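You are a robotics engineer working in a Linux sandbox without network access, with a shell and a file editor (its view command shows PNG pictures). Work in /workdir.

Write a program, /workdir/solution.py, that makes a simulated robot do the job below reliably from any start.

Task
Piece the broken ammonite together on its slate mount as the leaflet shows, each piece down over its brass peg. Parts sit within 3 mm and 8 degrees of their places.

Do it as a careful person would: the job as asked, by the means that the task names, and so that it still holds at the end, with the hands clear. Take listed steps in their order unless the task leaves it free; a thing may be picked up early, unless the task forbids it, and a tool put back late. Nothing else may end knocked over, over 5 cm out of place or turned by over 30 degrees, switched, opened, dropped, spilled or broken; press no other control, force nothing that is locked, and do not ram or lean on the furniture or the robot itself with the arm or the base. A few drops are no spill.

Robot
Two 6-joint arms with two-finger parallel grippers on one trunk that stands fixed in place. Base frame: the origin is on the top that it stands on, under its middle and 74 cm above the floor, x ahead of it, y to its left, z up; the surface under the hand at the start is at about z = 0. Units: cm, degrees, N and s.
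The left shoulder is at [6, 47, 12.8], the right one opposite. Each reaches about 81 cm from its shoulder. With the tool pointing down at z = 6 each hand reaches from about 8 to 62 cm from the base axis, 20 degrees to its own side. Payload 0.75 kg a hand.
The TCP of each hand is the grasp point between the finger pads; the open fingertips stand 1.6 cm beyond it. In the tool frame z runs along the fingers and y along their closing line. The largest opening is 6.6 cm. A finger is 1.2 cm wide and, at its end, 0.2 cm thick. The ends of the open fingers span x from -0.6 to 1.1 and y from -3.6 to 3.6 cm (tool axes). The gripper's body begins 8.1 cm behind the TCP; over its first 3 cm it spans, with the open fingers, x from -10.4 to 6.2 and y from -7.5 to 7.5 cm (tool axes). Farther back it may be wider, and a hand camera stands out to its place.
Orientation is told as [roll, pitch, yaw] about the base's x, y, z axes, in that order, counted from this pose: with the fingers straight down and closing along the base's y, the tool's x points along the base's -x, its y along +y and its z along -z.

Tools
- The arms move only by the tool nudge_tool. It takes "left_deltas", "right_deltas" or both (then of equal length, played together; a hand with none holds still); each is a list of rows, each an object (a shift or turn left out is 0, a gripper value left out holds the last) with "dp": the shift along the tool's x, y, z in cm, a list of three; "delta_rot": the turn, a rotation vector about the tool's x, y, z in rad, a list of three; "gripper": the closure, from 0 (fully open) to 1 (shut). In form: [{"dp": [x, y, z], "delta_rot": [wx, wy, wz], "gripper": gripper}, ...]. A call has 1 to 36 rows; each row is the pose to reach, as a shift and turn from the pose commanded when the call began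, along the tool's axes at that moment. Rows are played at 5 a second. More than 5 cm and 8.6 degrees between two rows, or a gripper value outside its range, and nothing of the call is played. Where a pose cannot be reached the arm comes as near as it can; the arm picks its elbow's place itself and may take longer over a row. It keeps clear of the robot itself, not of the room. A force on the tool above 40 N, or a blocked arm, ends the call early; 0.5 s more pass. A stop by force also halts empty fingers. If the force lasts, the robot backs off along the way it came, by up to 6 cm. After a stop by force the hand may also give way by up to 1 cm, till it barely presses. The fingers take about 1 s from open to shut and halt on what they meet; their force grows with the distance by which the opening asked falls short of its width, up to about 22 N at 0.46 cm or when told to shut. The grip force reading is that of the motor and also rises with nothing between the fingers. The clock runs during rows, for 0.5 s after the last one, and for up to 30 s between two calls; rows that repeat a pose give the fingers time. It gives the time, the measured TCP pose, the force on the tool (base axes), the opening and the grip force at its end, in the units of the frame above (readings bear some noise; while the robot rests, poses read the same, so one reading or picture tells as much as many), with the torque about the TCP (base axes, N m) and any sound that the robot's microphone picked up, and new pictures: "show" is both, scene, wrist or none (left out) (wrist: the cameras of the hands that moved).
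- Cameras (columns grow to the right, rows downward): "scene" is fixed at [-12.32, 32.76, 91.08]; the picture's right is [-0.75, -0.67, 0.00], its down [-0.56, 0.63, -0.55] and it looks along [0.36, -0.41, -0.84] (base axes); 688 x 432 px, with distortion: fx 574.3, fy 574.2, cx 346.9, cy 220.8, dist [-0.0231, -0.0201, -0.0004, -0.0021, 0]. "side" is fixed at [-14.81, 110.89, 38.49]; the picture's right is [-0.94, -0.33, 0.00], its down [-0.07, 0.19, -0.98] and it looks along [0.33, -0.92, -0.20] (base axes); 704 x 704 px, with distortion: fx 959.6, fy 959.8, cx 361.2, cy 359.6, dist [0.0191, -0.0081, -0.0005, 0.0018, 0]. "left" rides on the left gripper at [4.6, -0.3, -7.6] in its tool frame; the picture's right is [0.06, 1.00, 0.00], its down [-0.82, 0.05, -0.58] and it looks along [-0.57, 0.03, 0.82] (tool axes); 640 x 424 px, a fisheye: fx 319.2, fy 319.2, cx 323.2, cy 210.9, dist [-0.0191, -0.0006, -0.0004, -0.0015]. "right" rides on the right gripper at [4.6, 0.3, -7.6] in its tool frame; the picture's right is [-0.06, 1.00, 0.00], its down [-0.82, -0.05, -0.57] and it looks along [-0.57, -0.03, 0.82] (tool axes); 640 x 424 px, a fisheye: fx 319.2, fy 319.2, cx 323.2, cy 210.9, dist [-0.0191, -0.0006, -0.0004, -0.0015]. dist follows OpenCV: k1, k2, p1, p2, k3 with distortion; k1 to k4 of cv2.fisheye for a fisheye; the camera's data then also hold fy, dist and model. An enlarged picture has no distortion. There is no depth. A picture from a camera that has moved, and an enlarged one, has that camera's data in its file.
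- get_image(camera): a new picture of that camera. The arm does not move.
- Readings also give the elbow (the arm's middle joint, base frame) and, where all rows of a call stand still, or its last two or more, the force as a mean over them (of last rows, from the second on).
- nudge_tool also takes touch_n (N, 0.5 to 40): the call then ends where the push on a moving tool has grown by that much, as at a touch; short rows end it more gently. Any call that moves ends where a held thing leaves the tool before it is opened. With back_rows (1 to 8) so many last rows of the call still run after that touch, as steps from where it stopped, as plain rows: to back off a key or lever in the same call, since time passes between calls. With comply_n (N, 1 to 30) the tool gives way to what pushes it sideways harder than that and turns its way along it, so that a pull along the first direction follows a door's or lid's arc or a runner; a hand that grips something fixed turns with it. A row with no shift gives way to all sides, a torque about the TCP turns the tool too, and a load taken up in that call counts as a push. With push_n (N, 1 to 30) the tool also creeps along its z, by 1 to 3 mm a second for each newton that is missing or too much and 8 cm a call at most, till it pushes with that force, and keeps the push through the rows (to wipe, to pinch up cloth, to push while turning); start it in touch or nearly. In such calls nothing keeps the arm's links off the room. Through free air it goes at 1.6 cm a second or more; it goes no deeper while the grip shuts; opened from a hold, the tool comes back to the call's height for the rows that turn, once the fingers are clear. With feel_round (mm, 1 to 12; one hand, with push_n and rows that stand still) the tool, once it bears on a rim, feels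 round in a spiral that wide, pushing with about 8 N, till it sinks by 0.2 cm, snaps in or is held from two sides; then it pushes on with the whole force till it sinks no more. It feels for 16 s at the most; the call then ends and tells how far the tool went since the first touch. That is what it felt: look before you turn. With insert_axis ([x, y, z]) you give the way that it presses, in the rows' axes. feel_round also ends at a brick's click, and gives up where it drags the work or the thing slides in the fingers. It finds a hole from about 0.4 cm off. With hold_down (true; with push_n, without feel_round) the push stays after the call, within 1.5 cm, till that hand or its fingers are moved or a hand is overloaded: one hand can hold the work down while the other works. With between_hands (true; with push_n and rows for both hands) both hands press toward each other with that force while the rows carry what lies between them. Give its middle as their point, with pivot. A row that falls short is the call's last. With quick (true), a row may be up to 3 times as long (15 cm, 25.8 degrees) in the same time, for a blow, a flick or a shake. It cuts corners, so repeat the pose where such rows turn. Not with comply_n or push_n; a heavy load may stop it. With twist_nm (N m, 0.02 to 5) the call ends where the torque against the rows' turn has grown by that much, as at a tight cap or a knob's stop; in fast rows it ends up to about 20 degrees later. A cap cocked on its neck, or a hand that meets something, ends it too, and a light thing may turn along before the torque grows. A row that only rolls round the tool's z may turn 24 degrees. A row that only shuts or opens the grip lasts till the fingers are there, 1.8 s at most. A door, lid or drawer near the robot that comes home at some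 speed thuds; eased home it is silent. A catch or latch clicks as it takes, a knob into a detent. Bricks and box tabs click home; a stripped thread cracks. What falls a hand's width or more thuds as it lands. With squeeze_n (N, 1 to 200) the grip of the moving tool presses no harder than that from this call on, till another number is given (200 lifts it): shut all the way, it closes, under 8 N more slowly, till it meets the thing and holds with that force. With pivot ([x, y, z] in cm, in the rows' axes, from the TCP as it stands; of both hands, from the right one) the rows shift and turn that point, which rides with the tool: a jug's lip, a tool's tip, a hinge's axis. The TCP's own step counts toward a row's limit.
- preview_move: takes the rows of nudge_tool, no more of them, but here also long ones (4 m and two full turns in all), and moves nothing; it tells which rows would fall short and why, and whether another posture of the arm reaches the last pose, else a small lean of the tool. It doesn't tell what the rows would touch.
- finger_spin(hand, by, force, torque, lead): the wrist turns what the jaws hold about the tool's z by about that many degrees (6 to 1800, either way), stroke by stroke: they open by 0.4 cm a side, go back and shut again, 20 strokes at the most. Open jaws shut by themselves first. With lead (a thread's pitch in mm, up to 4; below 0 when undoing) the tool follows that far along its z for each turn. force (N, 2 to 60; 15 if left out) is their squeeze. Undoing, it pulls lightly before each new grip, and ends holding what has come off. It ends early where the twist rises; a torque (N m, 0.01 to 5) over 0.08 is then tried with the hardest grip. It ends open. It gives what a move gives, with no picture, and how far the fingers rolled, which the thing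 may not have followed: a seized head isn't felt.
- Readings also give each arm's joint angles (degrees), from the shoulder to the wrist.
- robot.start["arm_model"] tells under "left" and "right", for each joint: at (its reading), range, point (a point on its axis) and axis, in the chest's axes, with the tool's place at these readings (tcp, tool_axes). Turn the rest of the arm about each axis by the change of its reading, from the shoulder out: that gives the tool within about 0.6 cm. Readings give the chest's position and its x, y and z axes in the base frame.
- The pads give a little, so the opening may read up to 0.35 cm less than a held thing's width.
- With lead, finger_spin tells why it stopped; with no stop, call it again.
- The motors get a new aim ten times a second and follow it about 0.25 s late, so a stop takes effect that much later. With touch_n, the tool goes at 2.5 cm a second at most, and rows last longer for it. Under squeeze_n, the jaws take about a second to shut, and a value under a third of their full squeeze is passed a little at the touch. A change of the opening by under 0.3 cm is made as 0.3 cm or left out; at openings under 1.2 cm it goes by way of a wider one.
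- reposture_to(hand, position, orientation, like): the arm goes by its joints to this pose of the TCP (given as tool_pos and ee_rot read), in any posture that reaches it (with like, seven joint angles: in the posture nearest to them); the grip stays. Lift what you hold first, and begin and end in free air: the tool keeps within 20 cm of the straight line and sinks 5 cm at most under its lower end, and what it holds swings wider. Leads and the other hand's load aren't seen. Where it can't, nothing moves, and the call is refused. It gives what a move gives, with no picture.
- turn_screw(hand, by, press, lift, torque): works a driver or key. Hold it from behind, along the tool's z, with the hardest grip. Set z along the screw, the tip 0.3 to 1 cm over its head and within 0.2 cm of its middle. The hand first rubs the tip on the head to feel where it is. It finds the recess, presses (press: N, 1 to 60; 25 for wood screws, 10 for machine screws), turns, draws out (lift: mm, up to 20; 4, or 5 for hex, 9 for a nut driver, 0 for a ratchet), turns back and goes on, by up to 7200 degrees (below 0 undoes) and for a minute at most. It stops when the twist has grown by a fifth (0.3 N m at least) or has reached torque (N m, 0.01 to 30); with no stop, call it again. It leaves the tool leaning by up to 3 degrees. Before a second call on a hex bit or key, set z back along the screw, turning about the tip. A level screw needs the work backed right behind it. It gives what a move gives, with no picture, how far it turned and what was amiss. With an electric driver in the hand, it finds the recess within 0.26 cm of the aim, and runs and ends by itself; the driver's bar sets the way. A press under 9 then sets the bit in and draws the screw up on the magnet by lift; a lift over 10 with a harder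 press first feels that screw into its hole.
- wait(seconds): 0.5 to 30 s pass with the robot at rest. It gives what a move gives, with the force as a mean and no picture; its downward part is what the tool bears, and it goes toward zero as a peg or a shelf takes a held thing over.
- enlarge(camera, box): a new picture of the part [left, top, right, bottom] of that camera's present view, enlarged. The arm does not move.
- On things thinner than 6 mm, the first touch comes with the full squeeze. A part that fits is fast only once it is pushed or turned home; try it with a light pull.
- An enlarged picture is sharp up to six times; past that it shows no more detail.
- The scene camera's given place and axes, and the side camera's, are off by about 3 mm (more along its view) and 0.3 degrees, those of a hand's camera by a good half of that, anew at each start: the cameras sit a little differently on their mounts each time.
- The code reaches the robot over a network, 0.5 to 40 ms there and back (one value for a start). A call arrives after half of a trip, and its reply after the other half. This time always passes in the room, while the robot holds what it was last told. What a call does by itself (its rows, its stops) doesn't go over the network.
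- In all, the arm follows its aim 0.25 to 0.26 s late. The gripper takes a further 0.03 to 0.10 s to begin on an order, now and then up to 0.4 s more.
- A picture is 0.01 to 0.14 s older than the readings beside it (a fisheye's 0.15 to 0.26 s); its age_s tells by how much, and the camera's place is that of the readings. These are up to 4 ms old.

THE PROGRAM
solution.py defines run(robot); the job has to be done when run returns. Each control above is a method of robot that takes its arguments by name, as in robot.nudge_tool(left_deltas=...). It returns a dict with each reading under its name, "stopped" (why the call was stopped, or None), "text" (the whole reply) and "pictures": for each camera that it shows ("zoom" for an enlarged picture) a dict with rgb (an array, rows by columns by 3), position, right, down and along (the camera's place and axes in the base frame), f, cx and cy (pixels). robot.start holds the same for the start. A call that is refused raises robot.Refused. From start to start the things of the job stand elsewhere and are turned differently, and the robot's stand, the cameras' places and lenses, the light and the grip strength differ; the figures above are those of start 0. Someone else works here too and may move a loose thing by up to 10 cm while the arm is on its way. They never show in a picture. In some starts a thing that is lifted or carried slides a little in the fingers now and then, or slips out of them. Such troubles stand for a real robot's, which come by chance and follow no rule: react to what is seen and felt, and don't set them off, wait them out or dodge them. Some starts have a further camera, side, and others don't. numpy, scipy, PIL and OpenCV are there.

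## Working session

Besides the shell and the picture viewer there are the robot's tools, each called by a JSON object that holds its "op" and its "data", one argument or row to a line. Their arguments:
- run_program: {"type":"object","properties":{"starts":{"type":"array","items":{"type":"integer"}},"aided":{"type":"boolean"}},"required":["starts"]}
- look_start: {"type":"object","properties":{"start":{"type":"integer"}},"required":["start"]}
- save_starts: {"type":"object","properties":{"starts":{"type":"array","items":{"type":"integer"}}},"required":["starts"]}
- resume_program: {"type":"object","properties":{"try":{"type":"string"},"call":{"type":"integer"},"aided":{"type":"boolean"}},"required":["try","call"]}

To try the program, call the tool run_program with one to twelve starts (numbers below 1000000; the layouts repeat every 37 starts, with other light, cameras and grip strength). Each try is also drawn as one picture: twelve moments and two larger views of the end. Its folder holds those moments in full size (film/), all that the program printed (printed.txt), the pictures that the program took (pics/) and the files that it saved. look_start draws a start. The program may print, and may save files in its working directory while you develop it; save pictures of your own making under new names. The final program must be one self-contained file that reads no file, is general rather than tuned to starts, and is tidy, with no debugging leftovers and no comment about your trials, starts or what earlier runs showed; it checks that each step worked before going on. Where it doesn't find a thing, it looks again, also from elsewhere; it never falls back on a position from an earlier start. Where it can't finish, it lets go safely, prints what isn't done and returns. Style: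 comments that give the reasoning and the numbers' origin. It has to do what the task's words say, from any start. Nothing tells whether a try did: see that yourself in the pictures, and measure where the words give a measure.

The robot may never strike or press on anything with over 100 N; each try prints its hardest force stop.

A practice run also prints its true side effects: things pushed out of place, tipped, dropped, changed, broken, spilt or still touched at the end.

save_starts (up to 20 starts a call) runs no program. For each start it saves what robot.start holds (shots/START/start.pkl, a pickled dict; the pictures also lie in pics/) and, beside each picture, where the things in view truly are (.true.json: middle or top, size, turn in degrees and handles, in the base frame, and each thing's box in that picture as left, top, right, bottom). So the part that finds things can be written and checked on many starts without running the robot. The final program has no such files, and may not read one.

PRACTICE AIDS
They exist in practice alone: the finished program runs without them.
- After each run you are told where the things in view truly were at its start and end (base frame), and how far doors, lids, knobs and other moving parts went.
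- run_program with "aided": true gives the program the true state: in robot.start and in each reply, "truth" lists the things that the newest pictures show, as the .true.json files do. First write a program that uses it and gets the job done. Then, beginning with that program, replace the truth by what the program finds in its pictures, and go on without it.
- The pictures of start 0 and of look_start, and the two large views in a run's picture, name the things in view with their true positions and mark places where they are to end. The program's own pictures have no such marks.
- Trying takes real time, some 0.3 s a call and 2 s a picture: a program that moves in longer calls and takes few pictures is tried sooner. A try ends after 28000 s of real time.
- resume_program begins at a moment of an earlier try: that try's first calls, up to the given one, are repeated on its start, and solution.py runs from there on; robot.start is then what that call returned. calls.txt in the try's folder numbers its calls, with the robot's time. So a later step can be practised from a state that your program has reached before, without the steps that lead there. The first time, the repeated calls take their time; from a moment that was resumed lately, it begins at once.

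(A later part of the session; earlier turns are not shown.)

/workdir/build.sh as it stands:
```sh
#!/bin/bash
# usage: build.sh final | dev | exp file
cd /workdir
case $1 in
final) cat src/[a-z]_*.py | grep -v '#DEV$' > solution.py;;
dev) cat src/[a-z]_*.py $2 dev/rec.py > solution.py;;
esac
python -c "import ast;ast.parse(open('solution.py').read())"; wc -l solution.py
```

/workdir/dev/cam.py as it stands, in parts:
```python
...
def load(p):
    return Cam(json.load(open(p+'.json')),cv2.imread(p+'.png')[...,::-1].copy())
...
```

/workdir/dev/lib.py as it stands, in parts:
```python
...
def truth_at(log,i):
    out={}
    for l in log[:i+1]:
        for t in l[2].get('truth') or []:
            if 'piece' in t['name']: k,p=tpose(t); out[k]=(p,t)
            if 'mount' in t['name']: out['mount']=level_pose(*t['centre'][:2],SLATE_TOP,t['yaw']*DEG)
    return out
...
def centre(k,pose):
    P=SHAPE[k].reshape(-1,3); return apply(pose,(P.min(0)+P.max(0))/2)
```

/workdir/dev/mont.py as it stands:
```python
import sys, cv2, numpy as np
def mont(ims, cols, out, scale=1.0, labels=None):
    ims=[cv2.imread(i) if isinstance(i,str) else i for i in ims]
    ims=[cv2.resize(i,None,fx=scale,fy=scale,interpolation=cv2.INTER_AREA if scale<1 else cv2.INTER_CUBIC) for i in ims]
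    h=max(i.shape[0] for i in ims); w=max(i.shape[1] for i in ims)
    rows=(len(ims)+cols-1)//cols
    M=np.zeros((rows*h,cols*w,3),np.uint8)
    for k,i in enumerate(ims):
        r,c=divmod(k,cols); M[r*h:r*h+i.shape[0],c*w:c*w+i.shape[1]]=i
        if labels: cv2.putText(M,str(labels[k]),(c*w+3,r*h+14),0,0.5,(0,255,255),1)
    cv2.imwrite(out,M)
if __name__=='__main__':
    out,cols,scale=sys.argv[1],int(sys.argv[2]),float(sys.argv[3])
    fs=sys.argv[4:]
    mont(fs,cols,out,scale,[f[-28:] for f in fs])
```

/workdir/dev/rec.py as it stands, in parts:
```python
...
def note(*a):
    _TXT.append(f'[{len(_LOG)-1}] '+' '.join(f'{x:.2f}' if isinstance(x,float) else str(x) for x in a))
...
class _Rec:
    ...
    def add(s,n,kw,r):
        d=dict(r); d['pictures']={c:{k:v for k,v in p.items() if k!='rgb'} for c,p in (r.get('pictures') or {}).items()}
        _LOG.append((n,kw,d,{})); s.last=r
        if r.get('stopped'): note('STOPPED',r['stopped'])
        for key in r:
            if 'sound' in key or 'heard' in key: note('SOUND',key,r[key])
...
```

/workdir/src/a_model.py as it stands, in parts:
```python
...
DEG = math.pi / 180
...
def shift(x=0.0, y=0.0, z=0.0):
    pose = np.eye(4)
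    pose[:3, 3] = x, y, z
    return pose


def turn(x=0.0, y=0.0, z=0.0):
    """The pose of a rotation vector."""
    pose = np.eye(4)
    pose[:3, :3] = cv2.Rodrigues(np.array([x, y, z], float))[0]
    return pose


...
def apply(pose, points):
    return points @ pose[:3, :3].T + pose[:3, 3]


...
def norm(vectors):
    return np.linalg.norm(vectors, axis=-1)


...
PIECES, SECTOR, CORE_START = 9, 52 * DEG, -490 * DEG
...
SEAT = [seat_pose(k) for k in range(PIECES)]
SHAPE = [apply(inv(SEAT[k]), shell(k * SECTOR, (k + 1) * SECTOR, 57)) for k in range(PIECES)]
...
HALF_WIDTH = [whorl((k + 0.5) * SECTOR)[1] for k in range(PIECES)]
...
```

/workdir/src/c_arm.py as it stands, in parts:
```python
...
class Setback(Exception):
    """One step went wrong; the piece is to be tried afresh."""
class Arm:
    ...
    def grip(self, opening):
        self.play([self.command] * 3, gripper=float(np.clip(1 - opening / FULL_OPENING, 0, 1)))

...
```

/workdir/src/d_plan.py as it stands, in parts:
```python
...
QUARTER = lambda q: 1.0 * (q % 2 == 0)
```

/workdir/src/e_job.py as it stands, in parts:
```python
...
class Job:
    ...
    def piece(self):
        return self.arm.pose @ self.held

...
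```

```bash
cd /workdir
cat > dev/exp3.py <<'E'

_carry=Job.carry_over; _dropped=set(); _rng=[]
def _carry2(self,k,pose):
    if not _rng: _rng.append(np.random.default_rng(int(self.robot.start['pictures']['left']['rgb'].sum())%100000))
    rng=_rng[0]
    if k not in _dropped:
        _dropped.add(k)
        f=rng.uniform(.3,1.05); p=self.piece.copy(); p[:2,3]+=f*(pose-p)[:2,3]
        _carry(self,k,shift(z=-3)@p); self.arm.grip(self.arm.opening+1.5); self.arm.grip(0)
        note('INJECTED DROP',k,p[:3,3]); raise Setback('injected drop')
    _carry(self,k,pose)
Job.carry_over=_carry2
E
cat > dev/sum.py <<'E'
from lib import *
for d in sys.argv[1:]:
  for p in sorted(glob.glob(f'/workdir/runs/{d}*')):
    print('=====',os.path.basename(p)); log=pickle.load(open(p+'/log.pkl','rb'))
    for l in open(p+'/notes.txt'):
        if any(w in l for w in ('SETBACK','ROLLED','BLOCKED','STOPPED','Error','SOUND')): print(l.strip()[:150])
    T=truth_at(log,len(log))
    if 'mount' in T:
        M=T.pop('mount'); print('final',*['%d:%.2f/%d'%(k,norm(centre(k,M@SEAT[k])-T[k][1]['centre']),T[k][1]['tilt']) for k in sorted(T)])
E
./build.sh dev dev/exp3.py
```

```text
1390 solution.py
```

{"op": "run_program", "data": {
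  "starts": [112,113,114,115],
  "aided": true
}}

```text
start 112: the program ran to its end; ended at 1955 s after 617 calls; force stops 0; side effects: none; picture: runs/010_start112/film.png
truly, at the start (base frame, cm): slate mount middle [32.5, -6.0, 1.8], turned -90.0 degrees; ammonite piece middle [39.0, -39.3, 2.8], turned -15.0 degrees; ammonite piece middle [39.9, 26.0, 2.7], turned 6.0 degrees; ammonite piece middle [26.1, 18.4, 2.5], turned -114.0 degrees; ammonite piece middle [17.2, -27.4, 1.6], turned -44.0 degrees; ammonite piece middle [36.6, -29.4, 2.2], turned -127.0 degrees; ammonite piece middle [39.9, 12.8, 2.1], turned 103.0 degrees; ammonite piece middle [26.2, -40.5, 2.0], turned -30.0 degrees; ammonite piece middle [27.4, 28.6, 1.9], turned 156.0 degrees; ammonite piece middle [34.3, 17.0, 1.8], turned -79.0 degrees; ammonite leaflet middle [59.9, -2.0, 13.3], turned -88.0 degrees; fossil board middle [33.7, 22.0, 0.4], turned -94.0 degrees; fossil board middle [33.9, -34.3, 0.4], turned -90.0 degrees
truly, at the end (base frame, cm): slate mount middle [32.5, -6.0, 1.8], turned -90.0 degrees; ammonite piece middle [39.0, -39.3, 2.8], turned -15.0 degrees; ammonite piece middle [39.9, 26.0, 2.7], turned 6.0 degrees; ammonite piece middle [26.1, 18.4, 2.5], turned -114.0 degrees; ammonite piece middle [17.2, -27.4, 1.6], turned -44.0 degrees; ammonite piece middle [36.6, -29.4, 2.2], turned -127.0 degrees; ammonite piece middle [39.9, 12.8, 2.1], turned 103.0 degrees; ammonite piece middle [26.2, -40.5, 2.0], turned -30.0 degrees; ammonite piece middle [27.4, 28.6, 1.9], turned 156.0 degrees; ammonite piece middle [13.9, -36.8, 1.0], turned 26.0 degrees; fossil board middle [33.7, 22.0, 0.4], turned -94.0 degrees
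piece 1: injected drop
piece 1: its pose is not the same from one look to the next
piece 1: it did not roll over
piece 1: it did not roll over
piece 1: the fingers did not get down beside it
piece 1: the fingers did not get down beside it
piece 1: it did not roll over
piece 1: the fingers did not get down beside it
piece 1: the fingers did not get down beside it
piece 1: it did not roll over
piece 1: the fingers did not get down beside it
piece 1: the fingers did not get down beside it
piece 1: it did not roll over
piece 1: the fingers did not get down beside it
piece 1: the fingers did not get down beside it
piece 1: it did not roll over
piece 1: the fingers did not get down beside it
piece 1: the fingers did not get down beside it
piece 1: it did not roll over
piece 1: the fingers did not get down beside it
piece 1: the fingers did not get down beside it
piece 1: the fingers did not get down beside it
piece 1: its pose is not the same from one look to the next
Not done: pieces [1, 2, 3, 4, 5, 6, 7, 8, 9] (1 is the smallest) are not seated.
calls 618 pics 218 cpu 475

start 113: the program ran to its end; ended at 2933 s after 985 calls; force stops 0; side effects: none; picture: runs/010_start113/film.png
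truly, at the start (base frame, cm): slate mount middle [32.8, -4.8, 1.8], turned -89.0 degrees; ammonite piece middle [36.0, -38.7, 2.8], turned -98.0 degrees; ammonite piece middle [44.0, 29.1, 2.7], turned 134.0 degrees; ammonite piece middle [26.4, 13.0, 2.5], turned -2.0 degrees; ammonite piece middle [15.9, -24.3, 1.6], turned 24.0 degrees; ammonite piece middle [39.2, -24.6, 2.2], turned -44.0 degrees; ammonite piece middle [42.3, 16.3, 2.1], turned 80.0 degrees; ammonite piece middle [25.8, -39.7, 2.0], turned -30.0 degrees; ammonite piece middle [30.8, 27.6, 1.9], turned 69.0 degrees; ammonite piece middle [37.0, 14.2, 1.8], turned 92.0 degrees; fossil board middle [33.5, 21.5, 0.4], turned -90.0 degrees; ammonite leaflet middle [62.1, -3.1, 13.3], turned -89.0 degrees; fossil board middle [33.5, -33.5, 0.4], turned -90.0 degrees
truly, at the end (base frame, cm): slate mount middle [32.8, -4.8, 1.8], turned -89.0 degrees; ammonite piece middle [36.0, -38.7, 2.8], turned -98.0 degrees; ammonite piece middle [44.0, 29.1, 2.7], turned 134.0 degrees; ammonite piece middle [26.4, 13.0, 2.5], turned -2.0 degrees; ammonite piece middle [15.9, -24.3, 1.6], turned 24.0 degrees; ammonite piece middle [39.2, -24.6, 2.2], turned -44.0 degrees; ammonite piece middle [42.3, 16.3, 2.1], turned 80.0 degrees; ammonite piece middle [25.8, -39.7, 2.0], turned -30.0 degrees; ammonite piece middle [28.7, -1.5, 2.7], turned 75.0 degrees; ammonite piece middle [26.3, -55.4, 1.3], turned -147.0 degrees; duster middle [28.7, -61.0, 1.8], its own corners [[35.5, -58.6, 0.1], [31.9, -70.4, 1.6], [24.1, -70.8, 0.1], [25.8, -48.9, 0.3]], 25% lying open; fossil board middle [33.5, 21.5, 0.4], turned -90.0 degrees; fossil board middle [33.5, -33.5, 0.4], turned -90.0 degrees
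piece 1: injected drop
piece 1: it did not roll over
piece 1: it did not roll over
piece 1: it did not roll over
piece 1: the left arm was stopped: stopped in row 4 (left hand): the held thing left the tool; the commanded pose is now the measured one
piece 1: its pose is not the same from one look to the next
piece 1: its pose is not the same from one look to the next
piece 1: its pose is not the same from one look to the next
piece 1: its pose is not the same from one look to the next
piece 1: it is not in the fingers
piece 1: it did not roll over
piece 1: no hand can take it from where it lies to its seat
piece 1: it did not roll over
piece 1: the fingers did not get down beside it
piece 1: it did not roll over
piece 1: it did not roll over
piece 1: no hand can take it from where it lies to its seat
piece 1: its pose is not the same from one look to the next
piece 1: the fingers did not get down beside it
Not done: pieces [1, 2, 3, 4, 5, 6, 7, 8, 9] (1 is the smallest) are not seated.
calls 986 pics 381 cpu 986

start 114: the program ran to its end; ended at 4343 s after 1018 calls; force stops 0; side effects: none; picture: runs/010_start114/film.png
truly, at the start (base frame, cm): slate mount middle [34.4, -5.0, 1.8], turned -90.0 degrees; ammonite piece middle [45.2, -38.8, 2.8], turned 169.0 degrees; ammonite piece middle [36.1, 27.8, 2.7], turned 133.0 degrees; ammonite piece middle [26.1, 17.4, 2.5], turned -110.0 degrees; ammonite piece middle [21.1, -24.8, 2.4], turned 130.0 degrees; ammonite piece middle [36.4, -23.0, 2.2], turned 16.0 degrees; ammonite piece middle [44.1, 14.4, 2.1], turned 138.0 degrees; ammonite piece middle [25.8, -38.9, 2.0], turned -27.0 degrees; ammonite piece middle [26.7, 27.7, 1.9], turned 160.0 degrees; ammonite piece middle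 [33.6, 15.5, 1.8], turned 60.0 degrees; fossil board middle [33.5, 21.5, 0.4], turned -90.0 degrees; fossil board middle [33.3, -32.3, 0.4], turned -87.0 degrees; ammonite leaflet middle [62.1, 1.0, 13.3], turned -88.0 degrees
truly, at the end (base frame, cm): slate mount middle [34.4, -5.0, 1.8], turned -90.0 degrees; ammonite piece middle [45.2, -38.8, 2.8], turned 169.0 degrees; ammonite piece middle [36.1, 27.8, 2.7], turned 133.0 degrees; ammonite piece middle [26.1, 17.4, 2.5], turned -110.0 degrees; ammonite piece middle [21.1, -24.8, 2.4], turned 130.0 degrees; ammonite piece middle [36.4, -23.0, 2.2], turned 16.0 degrees; ammonite piece middle [44.1, 14.3, 2.1], turned 138.0 degrees; ammonite piece middle [25.8, -38.9, 2.0], turned -27.0 degrees; ammonite piece middle [26.7, 27.7, 1.9], turned 160.0 degrees; ammonite piece middle [42.2, 52.8, 1.0], turned 3.0 degrees; duster middle [29.7, -59.6, 2.3], its own corners [[35.3, -58.7, 0.1], [30.1, -68.4, 0.8], [25.6, -68.2, 0.1], [31.3, -48.8, 0.9]], 19% lying open; fossil board middle [33.3, -32.3, 0.4], turned -87.0 degrees; fossil board middle [33.5, 21.5, 0.4], turned -90.0 degrees
piece 1: injected drop
piece 1: its pose is not the same from one look to the next
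piece 1: the fingers did not get down beside it
piece 1: its pose is not the same from one look to the next
piece 1: its pose is not the same from one look to the next
piece 1: its pose is not the same from one look to the next
piece 1: its pose is not the same from one look to the next
piece 1: its pose is not the same from one look to the next
piece 1: its pose is not the same from one look to the next
piece 1: its pose is not the same from one look to the next
piece 1: its pose is not the same from one look to the next
piece 1: its pose is not the same from one look to the next
piece 1: its pose is not the same from one look to the next
piece 1: its pose is not the same from one look to the next
piece 1: its pose is not the same from one look to the next
piece 1: its pose is not the same from one look to the next
piece 1: its pose is not the same from one look to the next
piece 1: its pose is not the same from one look to the next
piece 1: its pose is not the same from one look to the next
piece 1: its pose is not the same from one look to the next
piece 1: its pose is not the same from one look to the next
piece 1: its pose is not the same from one look to the next
Not done: pieces [1, 2, 3, 4, 5, 6, 7, 8, 9] (1 is the smallest) are not seated.
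calls 1019 pics 468 cpu 2096

start 115: the program ran to its end; ended at 6281 s after 1863 calls; force stops 0; side effects: flannel was pushed out of place; picture: runs/010_start115/film.png
truly, at the start (base frame, cm): slate mount middle [33.5, 4.8, 1.8], turned -87.0 degrees; ammonite piece middle [44.1, -28.7, 2.8], turned -119.0 degrees; ammonite piece middle [36.5, 37.3, 2.7], turned 20.0 degrees; ammonite piece middle [25.9, 27.7, 2.5], turned -110.0 degrees; ammonite piece middle [13.2, -16.5, 1.6], turned 114.0 degrees; ammonite piece middle [34.2, -28.9, 2.2], turned 70.0 degrees; ammonite piece middle [41.9, 25.0, 2.1], turned 27.0 degrees; ammonite piece middle [26.3, -29.0, 2.0], turned -33.0 degrees; ammonite piece middle [25.3, 37.1, 1.9], turned 44.0 degrees; ammonite piece middle [34.3, 26.9, 1.8], turned -75.0 degrees; fossil board middle [34.3, -23.2, 0.4], turned -93.0 degrees; fossil board middle [33.3, 31.9, 0.4], turned -90.0 degrees; ammonite leaflet middle [60.4, 8.3, 13.3], turned -87.0 degrees
truly, at the end (base frame, cm): slate mount middle [34.7, 6.4, 1.8], turned -91.0 degrees; ammonite piece middle [44.1, -28.7, 2.8], turned -119.0 degrees; ammonite piece middle [36.5, 37.3, 2.7], turned 20.0 degrees; ammonite piece middle [26.0, 27.7, 2.5], turned -110.0 degrees; ammonite piece middle [13.2, -16.5, 1.6], turned 114.0 degrees; ammonite piece middle [34.2, -28.9, 2.2], turned 70.0 degrees; ammonite piece middle [41.9, 25.0, 2.1], turned 27.0 degrees; ammonite piece middle [27.8, -28.2, 2.0], turned -17.0 degrees; ammonite piece middle [8.5, -21.6, 1.1], turned -41.0 degrees; ammonite piece middle [32.3, 9.1, 2.6], turned 70.0 degrees; fossil board middle [33.3, 31.9, 0.4], turned -90.0 degrees; fossil board middle [34.3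, -23.3, 0.4], turned -93.0 degrees; duster middle [36.7, -14.7, 2.3], its own corners [[38.2, -24.5, 0.9], [42.9, -28.0, 3.3], [28.9, -20.2, 0.9], [40.0, -3.5, 1.8]], 28% lying open
piece 1: injected drop
piece 1: the left arm was stopped: stopped in row 5 (left hand): the held thing left the tool; the commanded pose is now the measured one
piece 1: its pose is not the same from one look to the next
piece 1: its pose is not the same from one look to the next
piece 1: the left arm was stopped: stopped in row 4 (left hand): the held thing left the tool; the commanded pose is now the measured one
piece 1: what the fingers hold does not look like it
piece 1: the left arm was stopped: stopped in row 4 (left hand): the held thing left the tool; the commanded pose is now the measured one
piece 1: it is not in the fingers
piece 1: its pose is not the same from one look to the next
piece 1: the fingers did not get down beside it
piece 1: it did not roll over
piece 1: its pose is not the same from one look to the next
piece 1: its pose is not the same from one look to the next
piece 1: the left arm was stopped: stopped in row 4 (left hand): the held thing left the tool; the commanded pose is now the measured one
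piece 1: what the fingers hold does not look like it
piece 1: it did not roll over
piece 1: it did not roll over
piece 2: it did not roll over
piece 2: its pose is not the same from one look to the next
piece 2: its pose is not the same from one look to the next
piece 2: its pose is not the same from one look to the next
piece 2: its pose is not the same from one look to the next
piece 2: injected drop
piece 2: its pose is not the same from one look to the next
piece 2: its pose is not the same from one look to the next
piece 2: its pose is not the same from one look to the next
piece 2: it does not go down over its peg
piece 2: it did not roll over
piece 2: it is not in the fingers
piece 2: it did not roll over
piece 2: it did not roll over
piece 2: no hand can take it from where it lies to its seat
piece 2: its pose is not the same from one look to the next
piece 2: its pose is not the same from one look to the next
piece 2: its seat is not to be seen where it was, or not within reach
Not done: pieces [2, 3, 4, 5, 6, 7, 8, 9] (1 is the smallest) are not seated.
calls 1864 pics 743 cpu 2459
```

```bash
cd /workdir; for s in 112 114; do echo == $s; grep -v "in hand\|over \|survey\|calibrated" runs/010_start$s/notes.txt | head -32 | cut -c1-130; done
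```

```text
== 112
[48] PLAN 0 seat left lean 3.47 opening 4.12 [29.38 -2.36  1.6 ]
[52] sight 0 0.98 [33.95 17.68  0.78] tilt 0.98 moved 0.22
[55] at grasp [ 0.07 -0.06  0.02] 4.10
[62] INJECTED DROP 0 [30.71  3.35  2.06]
[62] SETBACK piece 1 injected drop
[70] sight 0 0.93 [33.87  3.63  3.58] tilt 173.41 moved 6.06
[70] PLAN 0 shift right lean 6.59 opening 2.92 [ 38.1  -14.07   3.65]
[75] sight 0 0.95 [33.77  3.63  3.4 ] tilt 168.95 moved 0.30
[78] at grasp [ 0.04 -0.11  0.15] 2.91
[91] PLAN 0 roll right lean 0.00 opening 0 [ 40.07 -13.19   3.66]
[95] sight 0 0.96 [ 38.18 -13.88   3.37] tilt 175.27 moved 0.45
[106] sight 0 0.60 [52.1  -5.57  4.47] tilt 146.47 moved 17.80
[108] ROLLED 175.27 131.23
[108] PLAN 0 shift right lean 30.09 opening 4.12 [ 38.1  -14.07   3.65]
[112] sight 0 0.52 [ 25.68 -39.88   1.82] tilt 48.43 moved 5.56
[118] sight 0 0.63 [ 35.37 -31.49   3.06] tilt 93.47 moved 14.64
[118] PLAN 0 shift right lean 30.41 opening 4.12 [ 39.01 -14.06   2.98]
[122] sight 0 0.69 [ 27.82 -37.15   4.33] tilt 23.03 moved 13.35
[122] PLAN 0 seat right lean 23.03 opening 3.42 [29.38 -2.36  1.6 ]
[126] sight 0 0.61 [ 38.5  -27.26   3.12] tilt 103.95 moved 16.73
[132] sight 0 0.65 [ 34.15 -30.24   1.46] tilt 71.43 moved 14.01
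[132] PLAN 0 shift right lean 33.74 opening 4.12 [ 39.01 -14.06   2.98]
[133] SOUND heard thud
[137] sight 0 0.70 [ 27.74 -36.55   3.58] tilt 1.79 moved 13.01
[137] SETBACK piece 1 its pose is not the same from one look to the next
[145] sight 0 0.78 [ 14.22 -36.38   1.94] tilt 177.20 moved 14.96
[145] PLAN 0 roll right lean 0.00 opening 0 [ 15.16 -38.27   1.94]
[149] sight 0 0.99 [ 14.18 -36.44   1.91] tilt 177.29 moved 0.09
[160] sight 0 0.95 [ 14.21 -36.51   1.83] tilt 173.54 moved 2.25
[160] ROLLED 177.29 173.54
[160] SETBACK piece 1 it did not roll over
[168] sight 0 0.95 [ 14.14 -36.42   1.94] tilt 176.25 moved 0.38
== 114
[50] PLAN 0 seat left lean 1.73 opening 4.12 [32.78 -2.7   1.6 ]
[54] sight 0 1.00 [34.82 15.11  0.74] tilt 0.68 moved 0.23
[57] at grasp [-0.01  0.18 -0.19] 4.10
[64] INJECTED DROP 0 [34.12  8.39  2.27]
[64] SETBACK piece 1 injected drop
[72] sight 0 0.94 [32.07 12.13  2.71] tilt 177.26 moved 7.70
[72] PLAN 0 roll left lean 0.00 opening 0 [32.63 10.08  2.71]
[76] sight 0 1.00 [32.17 12.05  2.54] tilt 175.60 moved 0.27
[87] sight 0 0.98 [32.2  11.52  1.9 ] tilt 96.91 moved 4.00
[87] ROLLED 175.60 96.91
[87] PLAN 0 roll left lean 0.00 opening 0 [32.91  9.53  1.9 ]
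[92] sight 0 0.98 [32.2  11.53  1.97] tilt 96.40 moved 0.10
[103] sight 0 0.96 [31.58 13.87  2.7 ] tilt 173.31 moved 5.61
[103] ROLLED 96.40 173.31
[103] PLAN 0 roll left lean 0.00 opening 0 [31.97 11.79  2.7 ]
[107] sight 0 0.98 [31.61 13.8   2.63] tilt 170.67 moved 0.15
[118] sight 0 0.66 [43.22 14.35  2.04] tilt 76.93 moved 16.35
[118] ROLLED 170.67 76.93
[118] PLAN 0 shift left lean 29.83 opening 4.12 [ 34.17 -14.58   2.98]
[122] sight 0 0.54 [38.78 25.06  2.19] tilt 119.54 moved 12.93
[128] sight 0 0.70 [28.04 26.68  0.63] tilt 25.01 moved 21.90
[128] PLAN 0 seat left lean 25.01 opening 4.12 [32.78 -2.7   1.6 ]
[132] sight 0 0.62 [25.76 13.22  2.99] tilt 170.48 moved 16.44
[132] PLAN 0 shift right lean 25.37 opening 3.42 [ 41.07 -14.73   3.65]
[137] sight 0 0.74 [25.44  3.98  1.05] tilt 83.80 moved 10.91
[137] PLAN 0 shift right lean 6.24 opening 4.12 [ 41.97 -14.75   2.98]
[141] sight 0 0.68 [23.55  4.24  1.5 ] tilt 95.26 moved 4.94
[141] SETBACK piece 1 its pose is not the same from one look to the next
[149] sight 0 0.74 [23.6   4.21  1.29] tilt 96.64 moved 0.41
[149] PLAN 0 shift right lean 7.08 opening 4.12 [ 41.97 -14.75   2.98]
[153] sight 0 0.68 [23.53  4.04  1.28] tilt 95.03 moved 0.45
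[156] at grasp [ 0.08 -0.17 -1.02] 4.05
```

```bash
cd /workdir
grep -v "over \|survey\|calibrated" runs/010_start115/notes.txt | grep -B14 -A3 "INJECTED DROP 1" | cut -c1-130; grep -v "over \|survey\|calibrated" runs/010_start115/notes.txt | grep -m1 -B9 "STOPPED" | cut -c1-130; cd dev; python - <<'E'
from lib import *
for k in (0,8):
    S=SHAPE[k]; P=S.reshape(-1,3); cs=[];ws=[]
    for r in S:
        u=r[-1]-r[0]; u/=norm(u); xy=np.c_[(r-r[0])@u,r[:,2]].astype(np.float32); m=cv2.moments(xy); c=r[0]+u*m['m10']/m['m00']+[0,0,m['m01']/m['m00']]; cs.append(c); ws.append(abs(m['m00']))
    cs=np.array(cs); ws=np.array(ws)*norm(np.gradient(cs,axis=0)); C=ws@cs/ws.sum(); print(k,'com',C,C/HALF_WIDTH[k],'vol',ws.sum())
    for sg in (1,-1):
        print(' roll',sg,*['%d:%.2f'%(a,min(-apply(turn(y=p*DEG)@turn(x=sg*a*DEG),P-C)[:,2].min() for p in np.arange(-20,21,.5))/HALF_WIDTH[k]) for a in range(0,181,10)])
    for e in (1,-1):
        A=turn(y=e*90*DEG)@turn(z=-e*SECTOR/2); Q=apply(A,P-C); B=Q[Q[:,2]<Q[:,2].min()+.03]; print(' end',e,'h',-Q[:,2].min(),'tip angles x',np.arctan(np.array([B[:,0].min(),B[:,0].max()])/Q[:,2].min())/DEG,'y',np.arctan(np.array([B[:,1].min(),B[:,1].max()])/Q[:,2].min())/DEG)
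E
ls /workdir/runs/005_start0/pics | head -60 | tr '\n' ' '
```

```text
[943] PLAN 1 seat left lean 40.22 opening 4.29 [30.15  4.65  1.6 ]
[949] sight 1 0.72 [ 25.51 -29.37   0.21] tilt 115.78 moved 16.66
[949] PLAN 1 shift right lean 25.82 opening 4.29 [38.02 -2.8   2.8 ]
[955] sight 1 0.63 [ 14.69 -19.5    0.88] tilt 24.44 moved 19.02
[955] PLAN 1 seat right lean 16.85 opening 3.59 [30.15  4.65  1.6 ]
[959] sight 1 0.54 [ 12.69 -17.28   1.3 ] tilt 93.82 moved 5.49
[965] sight 1 0.58 [ 26.01 -28.65   1.1 ] tilt 15.85 moved 19.17
[997] SOUND heard thud
[998] SETBACK piece 2 its pose is not the same from one look to the next
[1006] sight 1 0.94 [27.19  3.25  3.8 ] tilt 171.52 moved 0.69
[1006] PLAN 1 shift right lean 8.48 opening 3.59 [39.05 -2.74  3.82]
[1011] sight 1 0.90 [27.22  3.27  3.67] tilt 177.22 moved 0.34
[1014] at grasp [-0.08  0.04  0.21] 3.60
[1016] in hand 2.20 [ 0.01 -0.08 -0.05 -0.09 -0.01  2.18] 0.79 0.89
[1020] INJECTED DROP 1 [32.27  0.64  5.19]
[1020] SETBACK piece 2 injected drop
[1028] sight 1 0.92 [32.47  0.54  3.68] tilt 179.30 moved 3.70
[1028] PLAN 1 roll right lean 0.00 opening 0 [31.86 -1.67  3.68]
[61] in hand 2.05 [-0.    0.    0.    0.01  0.05  0.05] 0.97 0.97
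[64] INJECTED DROP 0 [32.16 21.13  2.23]
[64] SETBACK piece 1 injected drop
[72] sight 0 1.00 [31.96 21.46  0.88] tilt 24.16 moved 1.73
[72] PLAN 0 seat left lean 16.76 opening 4.12 [29.7   8.26  1.6 ]
[76] sight 0 0.94 [31.96 21.44  0.84] tilt 24.56 moved 0.08
[79] at grasp [0.08 0.11 0.04] 4.10
[81] in hand 2.10 [-0.03 -0.08 -0.02  0.01  0.46 -2.48] 0.59 0.96
[83] in hand 2.10 [-0.    0.   -0.01 -0.01  0.17 -0.05] 0.98 0.98
[84] STOPPED stopped in row 5 (left hand): the held thing left the tool; the commanded pose is now the measured one
0 com [0.11 0.13 0.95] [0.1  0.12 0.9 ] vol 14.719049115786955
 roll 1 0:0.90 10:1.05 20:1.18 30:1.27 40:1.31 50:1.32 60:1.31 70:1.27 80:1.22 90:1.18 100:1.20 110:1.24 120:1.26 130:1.26 140:1.24 150:1.20 160:1.14 170:1.07 180:1.01
 roll -1 0:0.90 10:1.06 20:1.18 30:1.26 40:1.31 50:1.32 60:1.30 70:1.26 80:1.21 90:1.17 100:1.20 110:1.24 120:1.26 130:1.26 140:1.24 150:1.19 160:1.13 170:1.05 180:1.01
 end 1 h 1.6659773339502806 tip angles x [ 29.73 -33.51] y [ 47.9  -13.33]
 end -1 h 1.8597200162681955 tip angles x [ 27.19 -27.1 ] y [ 37.24 -19.66]
8 com [0.27 0.3  1.88] [0.13 0.15 0.9 ] vol 134.73714893009782
 roll 1 0:0.90 10:1.06 20:1.19 30:1.28 40:1.33 50:1.34 60:1.33 70:1.29 80:1.24 90:1.20 100:1.23 110:1.26 120:1.28 130:1.28 140:1.26 150:1.21 160:1.15 170:1.08 180:1.01
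 roll -1 0:0.90 10:1.07 20:1.20 30:1.29 40:1.34 50:1.35 60:1.35 70:1.31 80:1.26 90:1.22 100:1.25 110:1.29 120:1.30 130:1.30 140:1.27 150:1.22 160:1.15 170:1.06 180:1.01
 end 1 h 3.9041728410563716 tip angles x [ 25.69 -29.45] y [31.85 -7.7 ]
 end -1 h 4.39964919505413 tip angles x [ 22.87 -23.12] y [ 23.45 -14.58]
000_left.json 000_left.png 000_right.json 000_right.png 000_scene.json 000_scene.png 000_side.json 000_side.png 097_right.json 097_right.png 099_right.json 099_right.png 100_right.json 100_right.png 101_right.json 101_right.png 103_right.json 103_right.png 104_zoom.json 104_zoom.png 109_zoom.json 109_zoom.png 112_zoom.json 112_zoom.png 116_zoom.json 116_zoom.png 120_zoom.json 120_zoom.png 123_zoom.json 123_zoom.png 127_zoom.json 127_zoom.png 
```

View /workdir/start0/pics/000_side.png

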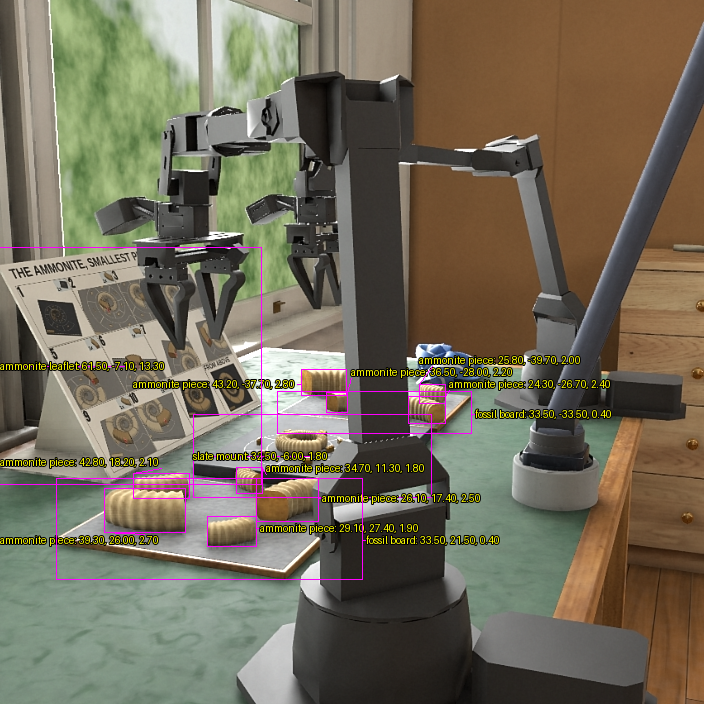

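```bash
cd /workdir; ls; ls src dev runs; wc -l src/*.py; cat build.sh
```

```text
build.sh
dev
pics
runs
shots
solution.py
src
start0
dev:
M2.npy
base.py
cam.py
exp1.py
exp2.py
exp3.py
fitm.pkl
fitm.py
fitp.py
fitp2.py
hdr.py
kin.py
lib.py
mont.py
rec.py
show.py
src_v1
sum.py
t1.py
t10.py
t11.py
t11b.py
t12.py
t13.py
t14.py
t15.py
t16.py
t17.py
t18.pkl
t18.py
t2.py
t3.py
t4.py
t5.py
t6.py
t7.py
t8.py
t9.py
t9b.py
t9c.py
t9d.py
t9e.py
v

runs:
003_start0
004_start0
005_start0
006_start0
006_start3
007_start0
008_start0
008_start10
008_start2
008_start6
009_start100
009_start101
009_start102
009_start103
009_start104
009_start105
009_start106
009_start107
009_start108
009_start109
009_start110
009_start111
010_start112
010_start113
010_start114
010_start115

src:
a_model.py
b_vision.py
c_arm.py
d_plan.py
e_job.py
  178 src/a_model.py
  326 src/b_vision.py
  200 src/c_arm.py
  186 src/d_plan.py
  455 src/e_job.py
 1345 total
#!/bin/bash
# usage: build.sh final | dev | exp file
cd /workdir
case $1 in
final) cat src/[a-z]_*.py | grep -v '#DEV$' > solution.py;;
dev) cat src/[a-z]_*.py $2 dev/rec.py > solution.py;;
esac
python -c "import ast;ast.parse(open('solution.py').read())"; wc -l solution.py
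```

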